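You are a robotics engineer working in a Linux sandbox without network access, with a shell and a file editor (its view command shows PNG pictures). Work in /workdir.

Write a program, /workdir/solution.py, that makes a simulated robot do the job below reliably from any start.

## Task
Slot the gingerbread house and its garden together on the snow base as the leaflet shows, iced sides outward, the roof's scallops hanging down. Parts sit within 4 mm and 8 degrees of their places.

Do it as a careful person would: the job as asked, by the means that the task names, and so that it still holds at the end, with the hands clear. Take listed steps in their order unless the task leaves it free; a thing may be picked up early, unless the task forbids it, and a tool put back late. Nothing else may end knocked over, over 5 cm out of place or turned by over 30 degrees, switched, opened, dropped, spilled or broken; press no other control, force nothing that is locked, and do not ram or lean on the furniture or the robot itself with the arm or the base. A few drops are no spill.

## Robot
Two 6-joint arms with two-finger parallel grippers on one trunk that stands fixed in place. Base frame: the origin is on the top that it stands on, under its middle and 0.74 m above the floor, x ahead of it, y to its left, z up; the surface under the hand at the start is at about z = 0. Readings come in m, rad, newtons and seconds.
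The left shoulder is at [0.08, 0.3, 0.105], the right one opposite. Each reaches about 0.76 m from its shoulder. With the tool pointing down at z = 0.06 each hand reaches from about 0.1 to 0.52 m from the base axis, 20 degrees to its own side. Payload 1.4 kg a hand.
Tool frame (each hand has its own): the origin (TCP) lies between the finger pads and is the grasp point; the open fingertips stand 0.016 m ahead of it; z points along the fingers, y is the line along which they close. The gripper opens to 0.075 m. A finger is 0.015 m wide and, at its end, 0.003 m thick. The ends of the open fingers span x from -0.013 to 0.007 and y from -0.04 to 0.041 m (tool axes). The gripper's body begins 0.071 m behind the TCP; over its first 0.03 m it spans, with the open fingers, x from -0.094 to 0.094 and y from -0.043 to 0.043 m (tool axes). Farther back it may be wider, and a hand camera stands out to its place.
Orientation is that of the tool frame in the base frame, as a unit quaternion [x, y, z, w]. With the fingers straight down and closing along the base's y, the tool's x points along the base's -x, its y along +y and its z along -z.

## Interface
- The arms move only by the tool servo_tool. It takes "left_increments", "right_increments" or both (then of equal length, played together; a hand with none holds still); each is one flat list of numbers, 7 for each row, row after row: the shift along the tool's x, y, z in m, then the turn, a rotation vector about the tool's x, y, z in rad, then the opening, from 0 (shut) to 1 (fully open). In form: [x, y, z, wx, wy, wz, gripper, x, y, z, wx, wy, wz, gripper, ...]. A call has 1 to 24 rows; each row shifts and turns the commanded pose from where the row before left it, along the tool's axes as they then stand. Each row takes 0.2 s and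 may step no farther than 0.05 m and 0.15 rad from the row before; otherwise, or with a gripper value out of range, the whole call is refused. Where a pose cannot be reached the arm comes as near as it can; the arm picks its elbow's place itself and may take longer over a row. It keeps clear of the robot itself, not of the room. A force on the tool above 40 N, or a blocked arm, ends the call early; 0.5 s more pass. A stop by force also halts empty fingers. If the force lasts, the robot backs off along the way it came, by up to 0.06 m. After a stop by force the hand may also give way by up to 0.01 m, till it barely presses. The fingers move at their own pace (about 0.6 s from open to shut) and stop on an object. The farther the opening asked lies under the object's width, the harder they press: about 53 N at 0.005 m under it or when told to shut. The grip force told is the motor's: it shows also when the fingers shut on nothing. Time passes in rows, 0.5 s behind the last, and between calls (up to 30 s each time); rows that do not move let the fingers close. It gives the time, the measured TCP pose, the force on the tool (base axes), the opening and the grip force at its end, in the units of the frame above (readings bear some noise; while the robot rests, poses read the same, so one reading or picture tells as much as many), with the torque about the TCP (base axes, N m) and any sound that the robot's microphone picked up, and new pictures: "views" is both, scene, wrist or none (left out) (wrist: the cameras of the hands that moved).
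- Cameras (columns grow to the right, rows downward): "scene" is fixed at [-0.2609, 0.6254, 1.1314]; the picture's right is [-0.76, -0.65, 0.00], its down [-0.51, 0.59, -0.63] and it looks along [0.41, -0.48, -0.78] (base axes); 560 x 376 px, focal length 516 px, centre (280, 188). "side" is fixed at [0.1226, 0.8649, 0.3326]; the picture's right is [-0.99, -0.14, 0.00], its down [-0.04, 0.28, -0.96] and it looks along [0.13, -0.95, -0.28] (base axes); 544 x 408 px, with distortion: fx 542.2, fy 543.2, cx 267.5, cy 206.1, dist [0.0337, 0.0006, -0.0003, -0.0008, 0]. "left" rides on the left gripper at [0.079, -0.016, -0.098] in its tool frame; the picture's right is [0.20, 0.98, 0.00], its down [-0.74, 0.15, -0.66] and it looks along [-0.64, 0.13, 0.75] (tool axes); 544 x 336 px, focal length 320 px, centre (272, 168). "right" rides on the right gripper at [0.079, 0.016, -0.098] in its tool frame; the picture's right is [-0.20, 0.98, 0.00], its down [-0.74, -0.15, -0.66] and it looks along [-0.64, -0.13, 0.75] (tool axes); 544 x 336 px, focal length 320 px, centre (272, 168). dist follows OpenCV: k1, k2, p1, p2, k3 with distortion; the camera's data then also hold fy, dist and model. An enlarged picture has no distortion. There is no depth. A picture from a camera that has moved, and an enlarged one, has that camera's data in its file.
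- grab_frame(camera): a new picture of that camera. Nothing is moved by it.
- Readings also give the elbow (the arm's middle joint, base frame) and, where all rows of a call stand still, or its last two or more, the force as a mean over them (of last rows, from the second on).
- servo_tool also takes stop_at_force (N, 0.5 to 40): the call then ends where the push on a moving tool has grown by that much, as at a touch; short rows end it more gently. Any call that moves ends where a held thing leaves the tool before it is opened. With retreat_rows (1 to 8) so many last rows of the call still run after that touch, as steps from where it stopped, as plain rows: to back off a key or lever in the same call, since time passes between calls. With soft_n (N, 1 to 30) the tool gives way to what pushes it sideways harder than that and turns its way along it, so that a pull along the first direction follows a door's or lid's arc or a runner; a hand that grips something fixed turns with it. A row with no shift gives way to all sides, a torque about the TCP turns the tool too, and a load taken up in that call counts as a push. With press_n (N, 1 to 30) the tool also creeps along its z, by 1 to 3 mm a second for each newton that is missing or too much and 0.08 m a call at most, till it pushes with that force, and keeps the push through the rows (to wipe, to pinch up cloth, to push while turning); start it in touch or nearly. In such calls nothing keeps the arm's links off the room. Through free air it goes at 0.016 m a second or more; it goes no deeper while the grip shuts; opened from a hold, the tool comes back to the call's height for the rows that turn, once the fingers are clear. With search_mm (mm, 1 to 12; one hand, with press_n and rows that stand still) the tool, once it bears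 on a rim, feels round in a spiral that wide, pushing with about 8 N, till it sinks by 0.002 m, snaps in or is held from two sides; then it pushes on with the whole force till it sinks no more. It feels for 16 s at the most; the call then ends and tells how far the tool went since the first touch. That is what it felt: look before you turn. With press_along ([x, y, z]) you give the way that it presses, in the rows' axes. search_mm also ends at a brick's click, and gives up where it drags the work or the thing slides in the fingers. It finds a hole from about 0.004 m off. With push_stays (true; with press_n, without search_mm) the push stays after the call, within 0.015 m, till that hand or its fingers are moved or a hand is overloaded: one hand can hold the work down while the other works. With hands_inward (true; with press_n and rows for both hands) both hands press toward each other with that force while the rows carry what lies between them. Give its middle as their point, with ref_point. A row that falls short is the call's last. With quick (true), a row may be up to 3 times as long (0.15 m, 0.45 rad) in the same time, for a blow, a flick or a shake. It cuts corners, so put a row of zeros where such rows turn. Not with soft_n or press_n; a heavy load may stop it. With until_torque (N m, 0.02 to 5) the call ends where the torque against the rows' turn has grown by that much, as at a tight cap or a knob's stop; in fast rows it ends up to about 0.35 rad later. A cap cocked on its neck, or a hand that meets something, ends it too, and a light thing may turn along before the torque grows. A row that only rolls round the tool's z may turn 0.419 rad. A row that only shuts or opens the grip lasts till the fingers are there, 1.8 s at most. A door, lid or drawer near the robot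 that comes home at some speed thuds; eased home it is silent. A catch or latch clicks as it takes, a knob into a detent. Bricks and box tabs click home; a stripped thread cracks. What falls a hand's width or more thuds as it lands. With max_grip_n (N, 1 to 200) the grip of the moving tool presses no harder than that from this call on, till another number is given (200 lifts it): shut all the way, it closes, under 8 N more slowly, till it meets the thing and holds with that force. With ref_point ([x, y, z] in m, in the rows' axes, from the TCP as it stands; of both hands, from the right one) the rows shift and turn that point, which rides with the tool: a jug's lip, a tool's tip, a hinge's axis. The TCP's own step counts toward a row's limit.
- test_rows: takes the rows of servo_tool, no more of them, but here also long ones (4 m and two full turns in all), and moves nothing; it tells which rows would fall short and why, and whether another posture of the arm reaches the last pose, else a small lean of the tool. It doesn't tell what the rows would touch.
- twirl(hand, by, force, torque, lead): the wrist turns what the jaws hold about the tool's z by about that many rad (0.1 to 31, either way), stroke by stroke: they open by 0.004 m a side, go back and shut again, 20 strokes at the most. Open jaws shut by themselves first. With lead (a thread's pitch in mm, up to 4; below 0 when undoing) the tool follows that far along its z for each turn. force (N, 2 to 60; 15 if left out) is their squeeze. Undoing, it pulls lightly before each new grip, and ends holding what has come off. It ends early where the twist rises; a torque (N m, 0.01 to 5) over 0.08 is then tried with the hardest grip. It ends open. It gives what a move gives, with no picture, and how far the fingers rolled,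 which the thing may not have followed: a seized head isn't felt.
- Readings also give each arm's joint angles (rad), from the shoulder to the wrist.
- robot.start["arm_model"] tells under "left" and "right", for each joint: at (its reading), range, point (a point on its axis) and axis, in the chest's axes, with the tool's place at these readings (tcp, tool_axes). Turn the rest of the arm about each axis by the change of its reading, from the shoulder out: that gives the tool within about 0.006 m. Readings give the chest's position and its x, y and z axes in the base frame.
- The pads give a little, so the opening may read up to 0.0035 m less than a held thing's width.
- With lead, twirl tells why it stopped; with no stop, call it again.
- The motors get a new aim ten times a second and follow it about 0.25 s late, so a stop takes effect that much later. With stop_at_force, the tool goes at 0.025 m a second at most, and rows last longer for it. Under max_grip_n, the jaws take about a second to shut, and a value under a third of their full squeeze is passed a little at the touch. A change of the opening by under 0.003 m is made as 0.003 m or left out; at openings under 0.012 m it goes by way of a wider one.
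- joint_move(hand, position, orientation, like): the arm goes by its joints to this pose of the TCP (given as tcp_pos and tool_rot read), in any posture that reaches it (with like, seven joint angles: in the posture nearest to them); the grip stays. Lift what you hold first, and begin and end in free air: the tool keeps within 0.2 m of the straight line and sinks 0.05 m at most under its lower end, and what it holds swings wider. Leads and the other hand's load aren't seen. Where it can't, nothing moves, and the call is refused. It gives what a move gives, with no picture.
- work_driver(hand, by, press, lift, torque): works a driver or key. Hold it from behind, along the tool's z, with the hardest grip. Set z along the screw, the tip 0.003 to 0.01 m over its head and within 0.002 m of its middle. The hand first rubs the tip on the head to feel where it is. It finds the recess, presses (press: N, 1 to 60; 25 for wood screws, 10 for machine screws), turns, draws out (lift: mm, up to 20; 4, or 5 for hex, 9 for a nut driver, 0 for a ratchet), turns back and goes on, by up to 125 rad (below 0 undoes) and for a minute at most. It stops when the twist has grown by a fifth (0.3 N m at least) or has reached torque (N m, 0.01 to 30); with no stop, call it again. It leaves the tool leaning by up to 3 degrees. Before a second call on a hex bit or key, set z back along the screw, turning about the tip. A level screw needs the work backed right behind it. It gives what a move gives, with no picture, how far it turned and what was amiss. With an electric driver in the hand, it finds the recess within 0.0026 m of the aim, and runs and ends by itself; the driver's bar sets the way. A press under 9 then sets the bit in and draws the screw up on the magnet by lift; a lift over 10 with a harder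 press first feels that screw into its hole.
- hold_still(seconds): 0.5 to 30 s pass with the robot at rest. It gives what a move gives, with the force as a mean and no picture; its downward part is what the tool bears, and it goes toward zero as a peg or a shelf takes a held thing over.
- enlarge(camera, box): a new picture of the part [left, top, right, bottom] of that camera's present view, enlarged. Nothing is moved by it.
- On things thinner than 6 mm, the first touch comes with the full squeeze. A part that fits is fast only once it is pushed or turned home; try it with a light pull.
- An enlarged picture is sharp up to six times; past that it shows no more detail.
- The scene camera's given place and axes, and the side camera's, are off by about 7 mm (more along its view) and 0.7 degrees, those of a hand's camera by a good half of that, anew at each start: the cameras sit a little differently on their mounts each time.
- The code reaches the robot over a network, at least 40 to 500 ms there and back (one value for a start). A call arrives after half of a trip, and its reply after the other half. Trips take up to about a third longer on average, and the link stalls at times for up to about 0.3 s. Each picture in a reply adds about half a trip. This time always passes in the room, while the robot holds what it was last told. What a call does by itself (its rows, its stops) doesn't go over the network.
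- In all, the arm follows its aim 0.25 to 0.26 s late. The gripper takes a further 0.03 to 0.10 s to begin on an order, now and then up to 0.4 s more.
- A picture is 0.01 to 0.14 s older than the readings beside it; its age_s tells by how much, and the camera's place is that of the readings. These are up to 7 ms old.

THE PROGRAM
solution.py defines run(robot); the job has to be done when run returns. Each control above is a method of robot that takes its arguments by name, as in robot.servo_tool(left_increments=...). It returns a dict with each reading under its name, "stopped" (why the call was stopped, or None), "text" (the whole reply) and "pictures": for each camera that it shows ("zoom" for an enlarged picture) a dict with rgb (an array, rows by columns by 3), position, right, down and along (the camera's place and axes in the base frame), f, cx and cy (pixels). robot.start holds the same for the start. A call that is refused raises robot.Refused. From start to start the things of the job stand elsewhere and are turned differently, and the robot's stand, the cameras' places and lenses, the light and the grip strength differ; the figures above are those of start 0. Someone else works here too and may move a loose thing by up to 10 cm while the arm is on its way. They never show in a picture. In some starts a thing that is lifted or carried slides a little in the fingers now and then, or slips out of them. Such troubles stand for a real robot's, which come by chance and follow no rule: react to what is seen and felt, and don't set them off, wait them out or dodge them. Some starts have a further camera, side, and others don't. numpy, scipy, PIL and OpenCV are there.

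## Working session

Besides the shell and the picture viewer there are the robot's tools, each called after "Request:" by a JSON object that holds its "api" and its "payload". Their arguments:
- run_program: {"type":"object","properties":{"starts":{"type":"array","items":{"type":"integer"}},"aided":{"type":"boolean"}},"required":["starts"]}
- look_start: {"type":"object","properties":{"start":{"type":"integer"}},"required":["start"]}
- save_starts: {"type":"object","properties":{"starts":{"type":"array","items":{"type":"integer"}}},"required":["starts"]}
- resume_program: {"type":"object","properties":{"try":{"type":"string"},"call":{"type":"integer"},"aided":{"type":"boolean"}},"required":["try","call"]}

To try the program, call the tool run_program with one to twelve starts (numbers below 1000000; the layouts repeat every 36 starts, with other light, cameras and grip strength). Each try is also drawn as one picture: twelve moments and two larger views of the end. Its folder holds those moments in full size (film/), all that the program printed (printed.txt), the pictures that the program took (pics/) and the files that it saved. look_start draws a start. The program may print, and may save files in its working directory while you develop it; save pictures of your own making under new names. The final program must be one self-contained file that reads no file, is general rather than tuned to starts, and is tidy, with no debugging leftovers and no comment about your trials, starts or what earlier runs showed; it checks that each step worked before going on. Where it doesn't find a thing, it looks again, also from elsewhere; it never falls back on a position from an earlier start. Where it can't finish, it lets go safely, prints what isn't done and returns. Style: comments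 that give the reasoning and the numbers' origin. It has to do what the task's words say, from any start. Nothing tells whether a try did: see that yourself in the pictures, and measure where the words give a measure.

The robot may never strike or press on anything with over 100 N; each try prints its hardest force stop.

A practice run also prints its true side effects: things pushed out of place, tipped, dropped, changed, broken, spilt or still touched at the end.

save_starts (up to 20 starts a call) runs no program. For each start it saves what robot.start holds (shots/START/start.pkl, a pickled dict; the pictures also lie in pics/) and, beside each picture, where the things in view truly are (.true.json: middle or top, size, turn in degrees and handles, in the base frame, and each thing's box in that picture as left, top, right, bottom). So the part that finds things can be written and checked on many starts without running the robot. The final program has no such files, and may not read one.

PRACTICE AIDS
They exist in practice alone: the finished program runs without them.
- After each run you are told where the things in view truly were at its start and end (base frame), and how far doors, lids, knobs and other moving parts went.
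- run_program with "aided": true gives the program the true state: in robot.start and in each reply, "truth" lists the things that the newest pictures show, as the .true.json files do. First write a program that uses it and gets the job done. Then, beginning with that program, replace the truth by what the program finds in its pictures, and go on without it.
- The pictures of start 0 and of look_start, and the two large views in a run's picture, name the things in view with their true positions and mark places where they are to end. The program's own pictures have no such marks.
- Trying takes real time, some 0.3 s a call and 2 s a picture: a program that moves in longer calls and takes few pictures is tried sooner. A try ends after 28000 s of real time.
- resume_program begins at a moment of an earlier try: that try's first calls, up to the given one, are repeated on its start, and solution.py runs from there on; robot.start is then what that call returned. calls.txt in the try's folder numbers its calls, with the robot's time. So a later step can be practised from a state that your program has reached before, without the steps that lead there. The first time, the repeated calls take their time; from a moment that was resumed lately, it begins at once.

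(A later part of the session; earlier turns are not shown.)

```bash
cd /workdir/dev; wc -l *.py; cat kin.py shape.py
```

```text
   281 arm.py
    16 build.py
    41 cal.py
     9 calp.py
   313 cell.py
   153 dbg.py
   457 job.py
   115 kin.py
   138 model.py
    20 off.py
   154 plan.py
     8 sh.py
   205 shape.py
    12 t.py
    16 tc.py
    49 v.py
   393 vision.py
    17 x.py
     4 x_full.py
    24 x_grip056.py
  2425 total
import cv2
import numpy as np
from scipy.spatial.transform import Rotation as Rot
#--
# ---------------------------------------------------------------------------------------------------------------
# Poses (4 x 4 matrices, also in stacks) and the arm's kinematics. The link lengths are those of arm_model.
# ---------------------------------------------------------------------------------------------------------------
SIDE = {'left': 1, 'right': -1}
DOWN = np.diag([-1.0, 1.0, -1.0, 1.0])  # the tool pointing down and closing along y
LOW = np.array([-2.583, -1.536, 0.035, -1.536, 0.035, -2.059])
HIGH = np.array([3.019, 2.059, 3.054, 1.536, 3.107, 2.059])
UPPER_ARM, FOREARM, WRIST, HAND = 0.264, np.array([0.245, 0, 0.06]), 0.074, np.array([-0.044, 0, -0.1663])


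def shift(x, y=None, z=None):
    p = np.asarray(x if y is None else (x, y, z), float)
    T = np.tile(np.eye(4), p.shape[:-1] + (1, 1))
    T[..., :3, 3] = p
    return T


def turn(axis, angle):
    """A turn about x (0), y (1) or z (2)."""
    T = np.tile(np.eye(4), np.shape(angle) + (1, 1))
    i, j = (axis + 1) % 3, (axis + 2) % 3
    T[..., i, i] = T[..., j, j] = np.cos(angle)
    T[..., j, i] = np.sin(angle)
    T[..., i, j] = -T[..., j, i]
    return T


def pose(R, p=(0, 0, 0)):
    T = shift(p)
    T[:3, :3] = R
    return T


def inv(T):
    out = np.array(T)
    out[..., :3, :3] = np.swapaxes(T[..., :3, :3], -1, -2)
    out[..., :3, 3:] = -out[..., :3, :3] @ T[..., :3, 3:]
    return out


def move(T, points):
    moved = np.asarray(points, float) @ np.swapaxes(T[..., :3, :3], -1, -2)
    return moved + (T[..., :3, 3] if np.ndim(points) == 1 else T[..., None, :3, 3])


def screw(v):
    """The pose for a shift v[:3] and a rotation vector v[3:]."""
    return pose(cv2.Rodrigues(np.array(v[3:], float))[0], v[:3])


def twist(T):
    return np.concatenate([T[:3, 3], Rot.from_matrix(T[:3, :3]).as_rotvec()])


def adjoint(T):
    R = T[:3, :3]
    return np.block([[R, np.cross(T[:3, 3], R.T).T], [np.zeros((3, 3)), R]])


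def about(point, T):
    """The turn T, made about a point."""
    return shift(point) @ T @ shift(-np.asarray(point))


def between(A, B, count):
    """Poses after A up to B, on a straight line and turning evenly."""
    step = twist(inv(A) @ B)
    return np.array([A @ screw(step * k / count) for k in range(1, count + 1)])


def links(hand, q):
    """The frames of the six joints and of the tool, in the robot's frame."""
    s, q = SIDE[hand], np.moveaxis(np.asarray(q, float), -1, 0)
    frames = [shift(0.06, 0.3 * s, 0.105) @ turn(2, -s * q[0])]
    for step in (shift(0.02, 0, 0) @ turn(1, q[1]), shift(0, 0, UPPER_ARM) @ turn(1, q[2] - np.pi / 2),
                 shift(FOREARM) @ turn(1, q[3] - np.pi / 2), shift(0, 0, -WRIST) @ turn(0, s * (q[4] - np.pi / 2)),
                 turn(2, s * q[5]), shift(HAND) @ DOWN):
        frames.append(frames[-1] @ step)
    return np.stack(frames, -3)


def joint_axes(hand, frames):
    s = SIDE[hand]
    return frames[range(6), :3, (2, 1, 1, 1, 0, 2)] * np.array([-s, 1, 1, 1, s, s])[:, None]


def inverse_kinematics(hand, T):
    """Joint angles for tool poses in the robot's frame, with the elbow up; nan where the arm is too short."""
    s, R = SIDE[hand], (T @ DOWN)[..., :3, :3]
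    wrist = T[..., :3, 3] - R @ HAND - (0.06, 0.3 * s, 0.105)
    azimuth = np.arctan2(wrist[..., 1], wrist[..., 0])
    M = turn(2, -azimuth)[..., :3, :3] @ R
    pitch, roll = np.arctan2(M[..., 0, 2], M[..., 2, 2]), np.arctan2(M[..., 1, 0], M[..., 1, 1])
    out = np.hypot(wrist[..., 0], wrist[..., 1]) - 0.02 + WRIST * np.sin(pitch)
    up = wrist[..., 2] + WRIST * np.cos(pitch)
    reach = np.hypot(out, up)
    cosine = (reach ** 2 + UPPER_ARM ** 2 - FOREARM @ FOREARM) / (2 * reach * UPPER_ARM)
    q2 = np.arctan2(out, up) - np.arccos(np.where(np.abs(cosine) <= 1, cosine, np.nan))
    q3 = np.arctan2(FOREARM[2], FOREARM[0]) + np.pi / 2 - q2 - np.arctan2(up - UPPER_ARM * np.cos(q2), out - UPPER_ARM * np.sin(q2))
    return np.stack([-s * azimuth, q2, q3, pitch + np.pi - q2 - q3,
                     np.pi / 2 - s * np.arcsin(np.clip(M[..., 1, 2], -1, 1)), s * roll], -1)


def slack(q):
    """How far the joints are from their nearest stop. A nearly straight elbow counts as one, as it is weak, and so does
    a wrist over the arm's foot, where a small step of the tool would swing the whole arm round."""
    forearm = q[..., 1] + q[..., 2] - np.pi / 2
    out = (0.02 + UPPER_ARM * np.sin(q[..., 1]) + FOREARM[0] * np.cos(forearm) + FOREARM[2] * np.sin(forearm)
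           + WRIST * np.cos(forearm + q[..., 3]))
    room = np.min([np.minimum(q - LOW, HIGH - q).min(-1), q[..., 2] - 0.55, 5 * (out - 0.04)], 0)
    return np.nan_to_num(room, nan=-1.0)
from kin import *
#--
# Colours (sRGB, as seen in good light) by which the two sides of an edge are told apart.
COLOURS = dict(ginger=(165, 88, 45), icing=(240, 228, 215), snow=(245, 232, 220), rim=(165, 185, 200), dot=(135, 85, 75),
               wood=(215, 165, 105), mat=(130, 150, 175), table=(180, 160, 145), red=(170, 52, 50), cocoa=(105, 57, 39),
               green=(85, 140, 45), hollow=(90, 82, 74), finger=(62, 54, 52), unknown=(0, 0, 0))
MATERIALS = list(COLOURS)
LOG_COLOUR = np.log(np.array([COLOURS[m] for m in MATERIALS]) + 12.0)
UNKNOWN = MATERIALS.index('unknown')
SHARP, OUTLINE, INNER = range(3)  # an edge shows while either of its two faces is in sight, just one, or both


def rect(x0, x1, y0, y1):
    return np.array([(x0, y0), (x1, y0), (x1, y1), (x0, y1)], float)


def circle(x, y, r, n=12, a0=0.0, a1=None):
    a = a0 + np.arange(n) * 2 * np.pi / n if a1 is None else np.linspace(a0, a1, n)
    return np.c_[x + r * np.cos(a), y + r * np.sin(a)]


def mirrored(half):
    """An outline from its right half, which runs from the foot to the top."""
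    half = np.array(half, float)
    return np.vstack([half, [(-x, y) for x, y in half[::-1] if x > 0]])


def area(loop):
    return 0.5 * np.sum(loop[:, 0] * np.roll(loop[:, 1], -1) - loop[:, 1] * np.roll(loop[:, 0], -1))


def normals(loop):
    side = np.roll(loop, -1, 0) - loop
    return side[:, ::-1] * (1, -1) / np.linalg.norm(side, axis=1)[:, None]


def inset(loop, distance):
    after = normals(loop)
    before = np.roll(after, 1, 0)
    return loop - distance * (before + after) / (1 + (before * after).sum(1))[:, None]


def outside(loop, points):
    """The distance of points from an outline; below zero inside it."""
    side = np.roll(loop, -1, 0) - loop
    x, y = points[:, :1] - loop[:, 0], points[:, 1:] - loop[:, 1]
    share = np.clip((x * side[:, 0] + y * side[:, 1]) / (side ** 2).sum(1), 0, 1)
    crossings = ((y < 0) != (y < side[:, 1])) & ((x * side[:, 1] < y * side[:, 0]) == (side[:, 1] > 0))
    return np.hypot(x - share * side[:, 0], y - share * side[:, 1]).min(1) * (1 - 2 * (crossings.sum(1) % 2))


def trapezoids(loops):
    """Cuts an outline with holes into convex four-sided pieces, counter-clockwise."""
    a = np.vstack(loops)
    b = np.vstack([np.roll(loop, -1, 0) for loop in loops])
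    levels = np.unique(np.round(a[:, 1], 6))
    spans = {}
    for y0, y1 in zip(levels, levels[1:]):
        mid = (y0 + y1) / 2
        cut = np.nonzero((a[:, 1] < mid) != (b[:, 1] < mid))[0]
        cut = cut[np.argsort(a[cut, 0] + (mid - a[cut, 1]) / (b[cut, 1] - a[cut, 1]) * (b[cut, 0] - a[cut, 0]))]
        for pair in zip(cut[::2], cut[1::2]):
            runs = spans.setdefault(pair, [])
            if runs and runs[-1][1] == y0:
                runs[-1][1] = y1
            else:
                runs.append([y0, y1])

    def at(k, y):
        return a[k, 0] + (y - a[k, 1]) / (b[k, 1] - a[k, 1]) * (b[k, 0] - a[k, 0]), y
    return [np.array([at(i, y0), at(j, y0), at(j, y1), at(i, y1)]) for (i, j), runs in spans.items() for y0, y1 in runs]


class Shape:
    """Convex faces (for rays), edges (for fitting) and solids (for distances). Built in mm, kept in m."""

    def __init__(self):
        self.quads, self.materials, self.edges, self.sides, self.kinds, self.solids = [], [], [], [], [], []

    def face(self, corners, material):
        self.quads.append(np.array(corners, float) / 1000)
        self.materials.append(MATERIALS.index(material))

    def edge(self, a, b, n1, n2, kind=SHARP):
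        """An edge between faces with the normals n1 and n2."""
        self.edges.append(np.array([a, b], float) / 1000)
        self.sides.append([n1, n2])
        self.kinds.append(kind)

    def prism(self, loops, z0, z1, material, frame=np.eye(3), inside=None, edges=True, bevel=0.0):
        """The outline loops[0] less the holes loops[1:], from z0 to z1 along the frame's third axis."""
        loops = [np.array(loop, float) for loop in loops]
        loops = [loop if (area(loop) > 0) == (k == 0) else loop[::-1] for k, loop in enumerate(loops)]
        self.solids.append((loops[0] / 1000, z0 / 1000, z1 / 1000, frame))

        def lift(points, z):
            return np.c_[points, np.full(len(points), z)] @ frame.T
        for piece in trapezoids([inset(loop, bevel) for loop in loops]):
            self.face(lift(piece, z1), material)
            self.face(lift(piece[::-1], z0), material)
        for k, loop in enumerate(loops):
            out, up = lift(normals(loop), 0), frame[:, 2]
            low, high = lift(loop, z0 + bevel), lift(loop, z1 - bevel)
            bottom, top = lift(inset(loop, bevel), z0), lift(inset(loop, bevel), z1)
            for i in range(len(loop)):
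                j = (i + 1) % len(loop)
                for a, b in ((bottom, low), (low, high), (high, top)) if bevel else ((low, high),):
                    self.face([a[i], a[j], b[j], b[i]], inside if k and inside else material)
                if not edges:
                    continue
                self.edge(low[j], high[j], out[i], out[j], OUTLINE if out[i] @ out[j] > 0.8 else SHARP)
                for rim, cap, normal in ((low, bottom, -up), (high, top, up)):
                    self.edge((rim[i] + cap[i]) / 2, (rim[j] + cap[j]) / 2, normal, out[i], INNER if bevel else SHARP)
                    if bevel:
                        self.edge(rim[i], rim[j], out[i], (normal + out[i]) / 2 ** 0.5, OUTLINE)
                        self.edge(cap[i], cap[j], normal, (normal + out[i]) / 2 ** 0.5, OUTLINE)
        return self

    def box(self, x0, x1, y0, y1, z0, z1, material, edges=True):
        return self.prism([rect(x0, x1, y0, y1)], z0, z1, material, edges=edges)

    def loft(self, rings, material, crease=0.6):
        """A body through counter-clockwise rings that go up along z. Faces whose normals' product is over `crease` blend."""
        n = len(rings[0])
        outs = [np.tile((0.0, 0.0, -1.0), (n, 1))]
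        for low, high in zip(rings, rings[1:]):
            out = np.cross(np.roll(low + high, -1, 0) - low - high, high - low)
            outs.append(out / np.linalg.norm(out, axis=1)[:, None])
        outs.append(-outs[0])
        for k, ring in enumerate(rings):
            for i in range(n):
                j = (i + 1) % n
                if k or crease > -1:
                    self.edge(ring[i], ring[j], outs[k][i], outs[k + 1][i],
                              OUTLINE if outs[k][i] @ outs[k + 1][i] > crease else SHARP)
                if k:
                    self.face([rings[k - 1][i], rings[k - 1][j], ring[j], ring[i]], material)
                    self.edge(rings[k - 1][j], ring[j], outs[k][i], outs[k][j], OUTLINE)
        for ring in (rings[0][::-1], rings[-1]):
            for i in range(0, n, 2):
                self.face([ring.mean(0), ring[i], ring[i + 1], ring[(i + 2) % n]], material)
        return self

    def lathe(self, profile, material, n=16):
        """A round body about z from (radius, z) pairs that go upward."""
        self.solids.append((circle(0, 0, max(r for r, z in profile) / 1000, 12), 0, profile[-1][1] / 1000, np.eye(3)))
        return self.loft([np.c_[circle(0, 0, r, n), np.full(n, z)] for r, z in profile], material)

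    def patch(self, loop, z, material, frame=np.eye(3)):
        """A flat mark on a face."""
        corners = np.c_[loop, np.full(len(loop), z)] @ frame.T
        for piece in trapezoids([loop]):
            self.face(np.c_[piece, np.full(4, z)] @ frame.T, material)
        for a, b in zip(corners, np.roll(corners, -1, 0)):
            self.edge(a, b, frame[:, 2], frame[:, 2])
        return self

    def line(self, points, z, width, material, frame=np.eye(3), edges=True):
        """A piped or printed line on a face; it is fitted along its middle."""
        points = np.c_[points, np.full(len(points), z)] @ frame.T
            side = np.cross(frame[:, 2], b - a)
            side *= width / 2 / np.linalg.norm(side)
            self.face([a - side, b - side, b + side, a + side], material)
            if edges:
                self.edge(a, b, frame[:, 2], frame[:, 2])
        return self

    def done(self):
        self.quads, self.materials = np.array(self.quads), np.array(self.materials)
        self.edges, self.sides = np.reshape(self.edges, (-1, 2, 3)), np.reshape(self.sides, (-1, 2, 3))
        self.kinds = np.array(self.kinds, int)
        out = np.cross(self.quads[:, 2] - self.quads[:, 0], self.quads[:, 3] - self.quads[:, 1])
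        self.normals = out / np.maximum(np.linalg.norm(out, axis=1), 1e-15)[:, None]
        self.corners = np.unique(self.quads.reshape(-1, 3).round(5), axis=0)
        self.low, self.high = self.corners.min(0), self.corners.max(0)
        self.middle = (self.low + self.high) / 2
        return self

    def skin(self, spacing=0.007):
        """Points all over the surface, the corners among them."""
        grid = np.stack(np.meshgrid(*(np.linspace(a, b, int((b - a) / spacing) + 2) for a, b in zip(self.low, self.high))), -1)
        grid = grid.reshape(-1, 3)
        points = np.vstack([self.edges[:, 0], self.edges.mean(1), grid[self.distance(grid, 0.001) < 1e-5]])
        return points[np.unique(np.floor(points / spacing + 0.5), axis=0, return_index=True)[1]]

    def spots(self, count):
        """Points spread by chance over the outer faces, with their normals and materials."""
        random, q = np.random.default_rng(0), self.quads
        size = np.linalg.norm(np.cross(q[:, 2] - q[:, 0], q[:, 3] - q[:, 1]), axis=1)
        faces = random.choice(len(q), 2 * count, p=size / size.sum())
        u, v = random.uniform(0.1, 0.9, (2, len(faces), 1))
        points = (q[faces, 0] * u + q[faces, 1] * (1 - u)) * v + (q[faces, 3] * u + q[faces, 2] * (1 - u)) * (1 - v)
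        outer = (self.distance(points + 0.004 * self.normals[faces], 0.001) > 0).nonzero()[0][:count]
        return points[outer], self.normals[faces[outer]], self.materials[faces[outer]]

    def distance(self, points, within):
        """How far the points lie outside the solids; exact up to `within`, which may differ from point to point."""
        result = np.full(len(points), np.inf)
        for loop, z0, z1, frame in self.solids:
            p = points @ frame
            near = (np.maximum(np.r_[loop.min(0), z0] - p, p - np.r_[loop.max(0), z1]).max(1) < within).nonzero()[0]
            flat = np.maximum(outside(loop, p[near, :2]), 0)
            result[near] = np.minimum(result[near], np.hypot(flat, np.maximum(np.maximum(z0 - p[near, 2], p[near, 2] - z1), 0)))
        return result
```

```bash
cd /workdir/dev; cat vision.py
```

```text
from shape import *
#--
# ---------------------------------------------------------------------------------------------------------------
# Seeing: a model's edges are fitted to a picture's, and its colours are voted on.
# ---------------------------------------------------------------------------------------------------------------
SEEN = 0.45  # a fit is believed from this share of edges on; chance gives up to about 0.35


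class Thing:
    """A shape at a pose in the kit's frame. A rough thing only hides others; its edges are not fitted."""

    def __init__(self, name, shape, T=None, rough=False):
        self.name, self.shape, self.rough = name, shape, rough
        self.T = np.eye(4) if T is None else T


class View:
    """A picture. Its camera sits at `eye` on the thing `mount`."""

    def __init__(self, picture, mount, eye=np.eye(4)):
        self.mount, self.eye, self.rgb = mount, eye, picture['rgb']
        self.f, self.c = picture['f'], np.array([picture['cx'], picture['cy']]) - 0.5
        self.size = np.array(self.rgb.shape[1::-1])
        if picture.get('dist') is not None:
            lens = np.array([[self.f, 0, self.c[0]], [0, picture.get('fy', self.f), self.c[1]], [0, 0, 1]])
            self.rgb = cv2.undistort(self.rgb, lens, np.array(picture['dist']), None, lens * [[1] * 3, [1, self.f / lens[1, 1], 1], [1] * 3])
        self.log = np.log(self.rgb.astype(np.float32) + 12)

    @property
    def T(self):
        return self.mount.T @ self.eye

    def fix(self):
        """Takes the camera off its mount, so that the picture stays good when the arm has gone on."""
        self.mount, self.eye = Thing('camera', None, self.T), np.eye(4)
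        return self

    def project(self, points):
        p = move(inv(self.T), points)
        return p[..., :2] / np.maximum(p[..., 2:], 1e-4) * self.f + self.c, p[..., 2]

    def rays(self, pixels):
        d = np.concatenate([(pixels - self.c) / self.f, np.ones_like(pixels[..., :1])], -1)
        return d @ self.T[:3, :3].T

    def sample(self, pixels, blur=0.0):
        image = cv2.GaussianBlur(self.log, (0, 0), blur) if blur else self.log
        return cv2.remap(image, pixels.astype(np.float32), None, cv2.INTER_LINEAR, borderMode=cv2.BORDER_REPLICATE)


def camera_pose(picture):
    return pose(Rot.from_matrix(np.array([picture['right'], picture['down'], picture['along']]).T).as_matrix(),
                picture['position'])


class Caster:
    """Tells for any pixels of a view which thing is seen there, how far off and in about what colour."""

    def __init__(self, view, things):
        self.view = view
        eye = inv(view.T)
        quads, colours, owners, unknown = [], [], [], []
        for k, thing in enumerate(things):
            shape = thing.shape
            up = shape.normals @ thing.T[2, :3]
            quads.append(move(eye @ thing.T, shape.quads))
            # The light comes from above: upright faces get about 0.6 of the brightness of level ones.
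            colours.append(LOG_COLOUR[shape.materials] + np.log(0.6 + 0.4 * np.sqrt(np.maximum(up, 0)) + 0.15 * np.minimum(up, 0))[:, None])
            owners.append(np.full(len(up), k))
            unknown.append(shape.materials == UNKNOWN)
        q = np.concatenate(quads)
        normal = np.cross(q[:, 2] - q[:, 0], q[:, 3] - q[:, 1])
        offset = np.einsum('ij,ij->i', normal, q[:, 0])
        ahead = q[..., 2] > 1e-3
        px = q[..., :2] / np.maximum(q[..., 2:], 1e-3) * view.f + view.c
        low = np.where(ahead.all(1)[:, None], px.min(1), -1e9)
        high = np.where(ahead.all(1)[:, None], px.max(1), 1e9)
        keep = (offset < -1e-14) & ahead.any(1) & (high > -20).all(1) & (low < view.size + 20).all(1)
        q, self.low, self.high = q[keep], low[keep], high[keep]
        self.planes = np.concatenate([np.cross(np.roll(q, -1, 1), q), (normal[keep] / offset[keep, None])[:, None]], 1)
        self.colours = np.vstack([np.concatenate(colours)[keep], LOG_COLOUR[MATERIALS.index('table')]])
        self.owners = np.append(np.concatenate(owners)[keep], -1)
        self.unknown = np.append(np.concatenate(unknown)[keep], False)

    def cast(self, pixels):
        """Face (-1 for none) and depth for each pixel. Pixels are taken tile by tile, with the faces near the tile."""
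        flat = pixels.reshape(-1, 2)
        rays = np.c_[(flat - self.view.c) / self.view.f, np.ones(len(flat))]
        face, depth = np.full(len(flat), -1), np.full(len(flat), 9.0)
        tile = (np.floor(flat / 40) @ (1, 1000)).astype(int)
        order = np.argsort(tile, kind='stable')
        for group in np.split(order, np.nonzero(np.diff(tile[order]))[0] + 1) if len(flat) else []:
            near = np.nonzero((self.high >= flat[group].min(0)).all(1) & (self.low <= flat[group].max(0)).all(1))[0]
            if len(near):
                d = (self.planes[near].reshape(-1, 3) @ rays[group].T).reshape(len(near), 5, -1)
                nearness = np.where(d[:, :4].min(1) >= -1e-13, d[:, 4], 0)
                best, value = nearness.argmax(0), nearness.max(0)
                face[group] = np.where(value > 0, near[best], -1)
                depth[group] = 1 / np.maximum(value, 1 / 9)
        return face.reshape(pixels.shape[:-1]), depth.reshape(pixels.shape[:-1])


class Probes:
    """Points on the visible edges. Across each, the colours that the model predicts are slid along the picture's;
    `score` holds how well they agree at each offset. Comparing logarithms less their mean drops light and colour cast."""
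    STEP, HALF = 0.5, 7

    def __init__(self, view, things, reach, scale=1.0, dense=(), most=500):
        self.view, self.scale = view, scale
        caster = Caster(view, things)
        points, along, owner = self.edge_points(view, things, scale, dense)
        px, z = view.project(points)
        keep = (z > 0.02) & (px > 4 * scale).all(1) & (px < view.size - 1 - 4 * scale).all(1)
        points, along, owner, px, z = points[keep], along[keep], owner[keep], px[keep], z[keep]
        tangent = view.project(points + 1e-4 * along)[0] - px
        normal = tangent[:, ::-1] * (1, -1) / np.maximum(np.linalg.norm(tangent, axis=1), 1e-12)[:, None]
        depth = caster.cast(px[:, None] + normal[:, None] * np.array([-0.02, 0.02])[:, None])[1]
        seen = np.nonzero(depth.min(1) > z - 0.0012)[0]
        special = np.isin(owner[seen], [k for k, thing in enumerate(things) if thing in dense])
        seen = np.concatenate([part[np.linspace(0, len(part) - 1, min(most, len(part))).astype(int)]
                               for part in (seen[special], seen[~special])])
        points, owner, px, normal = points[seen], owner[seen], px[seen], normal[seen]

        fine = (np.arange(-2 * self.HALF - 5, 2 * self.HALF + 5) + 0.5) * self.STEP * scale / 2
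        faces = caster.cast(px[:, None] + normal[:, None] * fine[:, None])[0]
        blur = np.exp(-0.5 * ((fine - np.arange(-self.HALF, self.HALF + 1)[:, None] * self.STEP * scale) / (0.75 * scale)) ** 2)
        # Light is blurred before the camera's gamma of 2.2, so the brighter side of an edge spreads.
        template = np.log((blur / blur.sum(1)[:, None]) @ np.exp(2.2 * caster.colours[faces])) / 2.2
        template = self.emphasise(template - template.mean(1, keepdims=True))
        strength = np.sqrt((template ** 2).sum(2).mean(1))
        keep = (strength > 0.03) & ~caster.unknown[faces].any(1)
        self.owner, self.px, self.normal = owner[keep], px[keep], normal[keep]
        template, strength = template[keep], strength[keep]
        self.things = things
        self.local = points[keep]
        for k in np.unique(self.owner):
            self.local[self.owner == k] = move(inv(things[k].T), self.local[self.owner == k])

        self.count = int(np.ceil(reach / (self.STEP * scale)))
        self.offsets = np.arange(-self.count, self.count + 1) * self.STEP * scale
        self.score = np.zeros((len(self.px), len(self.offsets)))
        if len(self.px):
            s = np.arange(-self.count - self.HALF, self.count + self.HALF + 1) * self.STEP * scale
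            line = self.px[:, None] + self.normal[:, None] * s[:, None]
            aside = self.normal[:, None, ::-1] * (1, -1) * scale
            seen = sum(view.sample(line + k * aside, 0.5 * scale if scale > 1 else 0) for k in (-1, 0, 1)) / 3
            window = np.lib.stride_tricks.sliding_window_view(self.emphasise(seen), 2 * self.HALF + 1, axis=1)
            window = window - window.mean(3, keepdims=True)
            norms = [np.sqrt((part ** 2).sum(2).mean(1))[:, None] + 1e-9 for part in (template[..., :1], template[..., 1:])]
            products = np.einsum('ndcw,nwc->ndc', window, template) / window.shape[3]
            bright, hue = products[..., 0] / norms[0], products[..., 1:].sum(2) / norms[1]
            # A shadow may turn the step in brightness round. That is forgiven where the hue tells the sides apart, but
            # then the hue's step has to be there. An edge far fainter than the model's, or than the grain, counts little.
            hued = np.minimum(norms[1] / 0.15, 1)
            energy = (window ** 2).sum(2).mean(2) - hued * np.minimum(bright, 0) ** 2 + (0.02 + 0.2 * strength[:, None]) ** 2
            self.score = np.hypot(np.maximum(bright, 0), np.maximum(hue, 0)) / np.sqrt(energy)
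            self.score *= 1 - 0.6 * hued * np.clip(1 - 2 * hue / norms[1], 0, 1)

    @staticmethod
    def emphasise(log_rgb):
        """Brightness and two axes of hue. Shade changes brightness more than hue, so brightness gets half the weight."""
        return log_rgb @ np.array([[0.29, 0.71, 0.41], [0.29, 0, -0.82], [0.29, -0.71, 0.41]])

    @staticmethod
    def edge_points(view, things, scale, dense):
        points, along, owner = [np.zeros((0, 3))], [np.zeros((0, 3))], [np.zeros(0, int)]
        for k, thing in enumerate(things):
            shape = thing.shape
            if thing.rough or not len(shape.edges):
                continue
            sight = move(inv(thing.T), view.T[:3, 3]) - shape.edges.mean(1)
            distance = np.linalg.norm(sight, axis=1)
            facing = np.einsum('esk,ek->es', shape.sides, sight) / distance[:, None]
            flat = np.einsum('ek,ek->e', shape.sides[:, 0], shape.sides[:, 1]) > 0.999
            shown = np.choose(shape.kinds, [facing.max(1) > np.where(flat, 0.25, 0.01), facing.prod(1) < 0, facing.min(1) > 0.2])
            a, d = shape.edges[shown, 0], np.diff(shape.edges[shown], axis=1)[:, 0]
            length = np.linalg.norm(np.cross(d, sight[shown]), axis=1) / distance[shown] ** 2 * view.f
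            n = np.where(length > 2 * scale, np.ceil(length / ((3 if thing in dense else 6) * scale)), 0).astype(int)
            edge = np.repeat(np.arange(len(n)), n)
            share = (np.arange(n.sum()) - np.repeat(np.cumsum(n) - n, n) + 0.5) / n[edge]
            points.append(move(thing.T, a[edge] + share[:, None] * d[edge]))
            along.append(d[edge] / np.linalg.norm(d[edge], axis=1)[:, None] @ thing.T[:3, :3].T)
            owner.append(np.full(len(edge), k))
        return np.concatenate(points), np.concatenate(along), np.concatenate(owner)

    def linearise(self, free):
        """Where the points now lie along their lines, and how that changes with a small move of each free thing."""
        world = np.empty_like(self.local)
        for k in np.unique(self.owner):
            world[self.owner == k] = move(self.things[k].T, self.local[self.owner == k])
        view = self.view
        px, z = view.project(world)
        gradient = np.c_[self.normal * view.f, -np.einsum('ij,ij->i', self.normal, px - view.c)] / z[:, None]
        gradient = gradient @ view.T[:3, :3].T
        J = np.zeros((len(px), 6 * len(free)))
        for k, thing in enumerate(free):
            rows = np.ones(len(px), bool) if thing is view.mount else \
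                self.owner == (self.things.index(thing) if thing in self.things else -1)
            g = gradient[rows] @ thing.T[:3, :3] * (-1 if thing is view.mount else 1)
            J[rows, 6 * k:6 * k + 6] = np.c_[g, np.cross(move(inv(thing.T), world[rows]), g)]
        return np.einsum('ij,ij->i', self.normal, px - self.px), J

    def peaks(self, at, spread):
        """For each point the best match near `at`: its offset and its score."""
        s = self.score
        is_peak = np.zeros(s.shape, bool)
        is_peak[:, 1:-1] = (s[:, 1:-1] >= s[:, :-2]) & (s[:, 1:-1] > s[:, 2:])
        merit = is_peak * s ** 4 / (1 + ((self.offsets - at[:, None]) / spread) ** 2)
        best = np.clip(merit.argmax(1), 1, s.shape[1] - 2)
        rows = np.arange(len(s))
        a, b, c = s[rows, best - 1], s[rows, best], s[rows, best + 1]
        shift = np.clip(0.5 * (a - c) / np.minimum(a - 2 * b + c, -1e-9), -0.5, 0.5)
        return self.offsets[best] + shift * self.STEP * self.scale, b * is_peak[rows, best]


class Tie:
    """What is known beforehand: `thing` lies at T in the frame of `base` (None: the kit's), give or take
    `spread` (m and rad, along and about the axes of the frame `about`, given in the thing's own)."""

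    def __init__(self, thing, base, T, spread, about=np.eye(4)):
        self.thing, self.base, self.T, self.about = thing, base, T, about
        self.weight = np.diag(1 / np.array(spread)) if np.ndim(spread) == 1 else np.linalg.inv(np.linalg.cholesky(spread))

    def linearise(self, free):
        expected = (self.T if self.base is None else self.base.T @ self.T) @ self.about
        frame = self.thing.T @ self.about
        J = np.zeros((6, 6 * len(free)))
        for k, thing in enumerate(free):
            if thing is self.thing or thing is self.base:
                J[:, 6 * k:6 * k + 6] = adjoint(inv(frame) @ thing.T) * (1 if thing is self.thing else -1)
        return self.weight @ twist(inv(expected) @ frame), self.weight @ J


class Fit:
    """Moves the things and cameras that have ties till the model's edges lie on the pictures' edges.
    `scenes` pairs each view with the things that it may show."""

    def __init__(self, scenes, ties):
        self.scenes, self.ties, self.free = scenes, ties, [tie.thing for tie in ties]
        self.random = np.random.default_rng(0)
        self.probes, self.covariance = [], None

    def prior(self):
        terms = [tie.linearise(self.free) for tie in self.ties]
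        return np.concatenate([t[0] for t in terms]), np.vstack([t[1] for t in terms])

    def step(self, change):
        for k, thing in enumerate(self.free):
            thing.T = thing.T @ screw(change[6 * k:6 * k + 6])

    def probe(self, reaches):
        self.probes = [Probes(view, things, max(reach, 5), max(1.0, reach / 12), self.free)
                       for (view, things), reach in zip(self.scenes, reaches)]

    def search(self, rounds=5, tries=600):
        """Draws poses from the prior and narrows in on those whose edges score best, to get past false minima."""
        r, P = self.prior()
        covariance = np.linalg.inv(P.T @ P)
        lines = [(p, *p.linearise(self.free)) for p in self.probes if len(p.px)]
        mean = np.zeros(len(covariance))
        best = mean
        for k in range(rounds):
            draws = mean + self.random.standard_normal((tries, len(mean))) @ np.linalg.cholesky(covariance).T
            draws[0] = best
            total = -1.5 * ((r + draws @ P.T) ** 2).sum(1)
            for p, at, J in lines:
                width = max(1, 2 * (rounds - k) - 1)
                table = cv2.blur(cv2.dilate(p.score ** 4, np.ones((1, width))), (width, 1))
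                index = np.clip(np.rint((at + draws @ J.T) / (p.STEP * p.scale)).astype(int) + p.count, 0, 2 * p.count)
                total += table[np.arange(len(at)), index].sum(1)
            elite = draws[np.argsort(-total)[:tries // 15]]
            best, mean = elite[0], elite.mean(0)
            covariance = 0.15 * covariance + np.cov(elite.T)
        self.step(best)

    def descend(self, spreads):
        for spread in spreads:
            r, P = self.prior()
            H, g = P.T @ P, P.T @ r
            for p in self.probes:
                if len(p.px):
                    at, J = p.linearise(self.free)
                    found, score = p.peaks(at, spread * p.scale)
                    # Neighbouring points share their errors, so each counts as good to a whole pixel only.
                    w = score ** 4 / (1 + ((found - at) / (spread * p.scale)) ** 2) ** 2 / p.scale ** 2
                    H += J.T @ (J * w[:, None])
                    g += J.T @ (w * (at - found))
            self.covariance = np.linalg.inv(H)
            self.step(-self.covariance @ g)

    def run(self):
        """Goes from coarse to fine, beginning with as many pixels as the ties leave the edges free to be off."""
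        self.probe(np.zeros(len(self.scenes)))
        P = self.prior()[1]
        covariance = np.linalg.inv(P.T @ P)
        slopes = [p.linearise(self.free)[1] for p in self.probes]
        reaches = np.array([np.percentile(np.sqrt(np.sum(J @ covariance * J, 1)), 90) if len(J) else 0 for J in slopes])
        reaches = np.minimum(2.5 * reaches, 60)
        while reaches.max() > 6:
            self.probe(reaches)
            self.search()
            self.descend((2.5, 2, 1.5, 1.2))
            reaches /= 2.5
            if reaches.max() <= 6:
                self.probe(reaches)
        self.descend((2, 1.5, 1, 0.8, 0.7, 0.7))
        return self

    def support(self, thing=None, view=None):
        """What share of the points in sight on the thing (None: on all that is not free) lies on an edge in the
        pictures. Five more points count as misses, since a handful proves nothing."""
        good = [np.zeros(5)]
        for p in self.probes:
            if len(p.px) and view in (None, p.view):
                at = p.linearise([])[0]
                found, score = p.peaks(at, 1.0)
                mine = np.array([t is thing if thing else t not in self.free for t in p.things])[p.owner]
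                good.append(((score > 0.65) & (np.abs(found - at) < 1.2))[mine])
        return np.concatenate(good).mean()

    def spread(self, thing):
        """The covariance of a free thing's pose."""
        k = 6 * self.free.index(thing)
        return self.covariance[k:k + 6, k:k + 6]


def fit_part(scenes, focus, ties=()):
    """A fit in which one part matters, whose tie is `focus`. If few of its edges are found, it is sought again four
    times as far afield. That finds chance likenesses too, so it has to do clearly better."""
    ties, results = [focus, *ties], []
    before = [tie.thing.T for tie in ties]
    for _ in range(2):
        fit = Fit(scenes, ties).run()
        share = fit.support(focus.thing)
        if share > 0.55 and not results or results and share > max(SEEN, results[0][1] + 0.15):
            return fit, share
        results.append((fit, share, [tie.thing.T for tie in ties]))
        focus.weight = focus.weight / 4
        for tie, T in zip(ties, before):
            tie.thing.T = T
    fit, share, poses = results[0]
    for tie, T in zip(ties, poses):
        tie.thing.T = T
    return fit, share


class Glance:
    """A picture beside what the model expects in it, to tell by colour what else is there. It works on every other pixel.
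    The first of the things is the room. What lies beyond it, or has no known colour, is left out."""

    def __init__(self, view, things):
        self.view, caster = view, Caster(view, things)
        pixels = np.stack(np.meshgrid(*(np.arange(0.0, n - 1, 2) for n in view.size)), -1)
        faces, depth = caster.cast(pixels)
        hidden = cv2.dilate((caster.unknown[faces] | (faces < 0)).astype(np.uint8), np.ones((5, 5))) > 0
        self.depth = np.where(hidden, 0, depth)
        seen, self.expected = Probes.emphasise(view.sample(pixels, 0.7)), Probes.emphasise(caster.colours[faces])
        # The kit, or the table where little of the kit shows, gives the light's brightness and cast.
        kit = ~hidden & (caster.owners[faces] > 0)
        known = kit if kit.mean() > 0.08 else ~hidden
        self.seen = seen - (np.median((seen - self.expected)[known], axis=0) if known.any() else 0)
        # The model may be a pixel or two off.
        self.misfit = np.min([self.distance(self.seen, np.roll(self.expected, (i, j), (0, 1))) for i in (-1, 1) for j in (-1, 1)], 0)

    @staticmethod
    def distance(seen, colour):
        """A squared distance of colours. Shade and gloss change a colour's brightness and purity much, its hue little."""
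        hue, brighter = colour[..., 1:] @ (1, 1j) + 1e-6, (seen - colour)[..., 0]
        off = (seen - colour)[..., 1:] @ (1, 1j) * np.abs(hue) / hue
        return (brighter / np.where(brighter > 0, 0.45, 0.7)) ** 2 + (off.real / (0.13 + 0.12 * np.abs(hue))) ** 2 + (off.imag / 0.06) ** 2

    def votes(self, spots, poses):
        """For each pose of a shape's spots: the sum of votes (1: it looks like the shape, -1: like what else would be
        there) and their weight, which is about 1 for a shape in full view against another colour."""
        points, normals, materials = spots
        world = move(poses, points)
        px, z = self.view.project(world)
        column, row = np.moveaxis(np.rint(np.clip(px, -2, self.view.size) / 2).astype(int), -1, 0)
        inside = (row >= 0) & (row < len(self.depth)) & (column >= 0) & (column < self.depth.shape[1]) & (z > 0.03)
        pixel = row * inside, column * inside
        sight = self.view.T[:3, 3] - world
        facing = (normals @ np.swapaxes(poses[..., :3, :3], -1, -2) * sight).sum(-1) / np.linalg.norm(sight, axis=-1)
        matt, glossy = (Probes.emphasise(np.log(0.8 * np.exp(LOG_COLOUR[materials]) + white)) for white in (0, 40))
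        weight = 4 * np.maximum(facing, 0) * (inside & (z < self.depth[pixel] + 0.004))
        weight *= np.minimum(self.distance(self.expected[pixel], matt) / 3, 1)
        own = np.minimum(self.distance(self.seen[pixel], matt), self.distance(self.seen[pixel], glossy))
        return (weight * np.tanh((np.minimum(self.misfit[pixel], 9) - own) / 3)).mean(-1), weight.mean(-1)


def vote(glances, spots, poses):
    """The mean vote of several pictures. A vote of 0 counts with them, so that a glimpse doesn't decide."""
    votes, weight = np.sum([glance.votes(spots, poses) for glance in glances], 0)
    return votes / (weight + 1)
```

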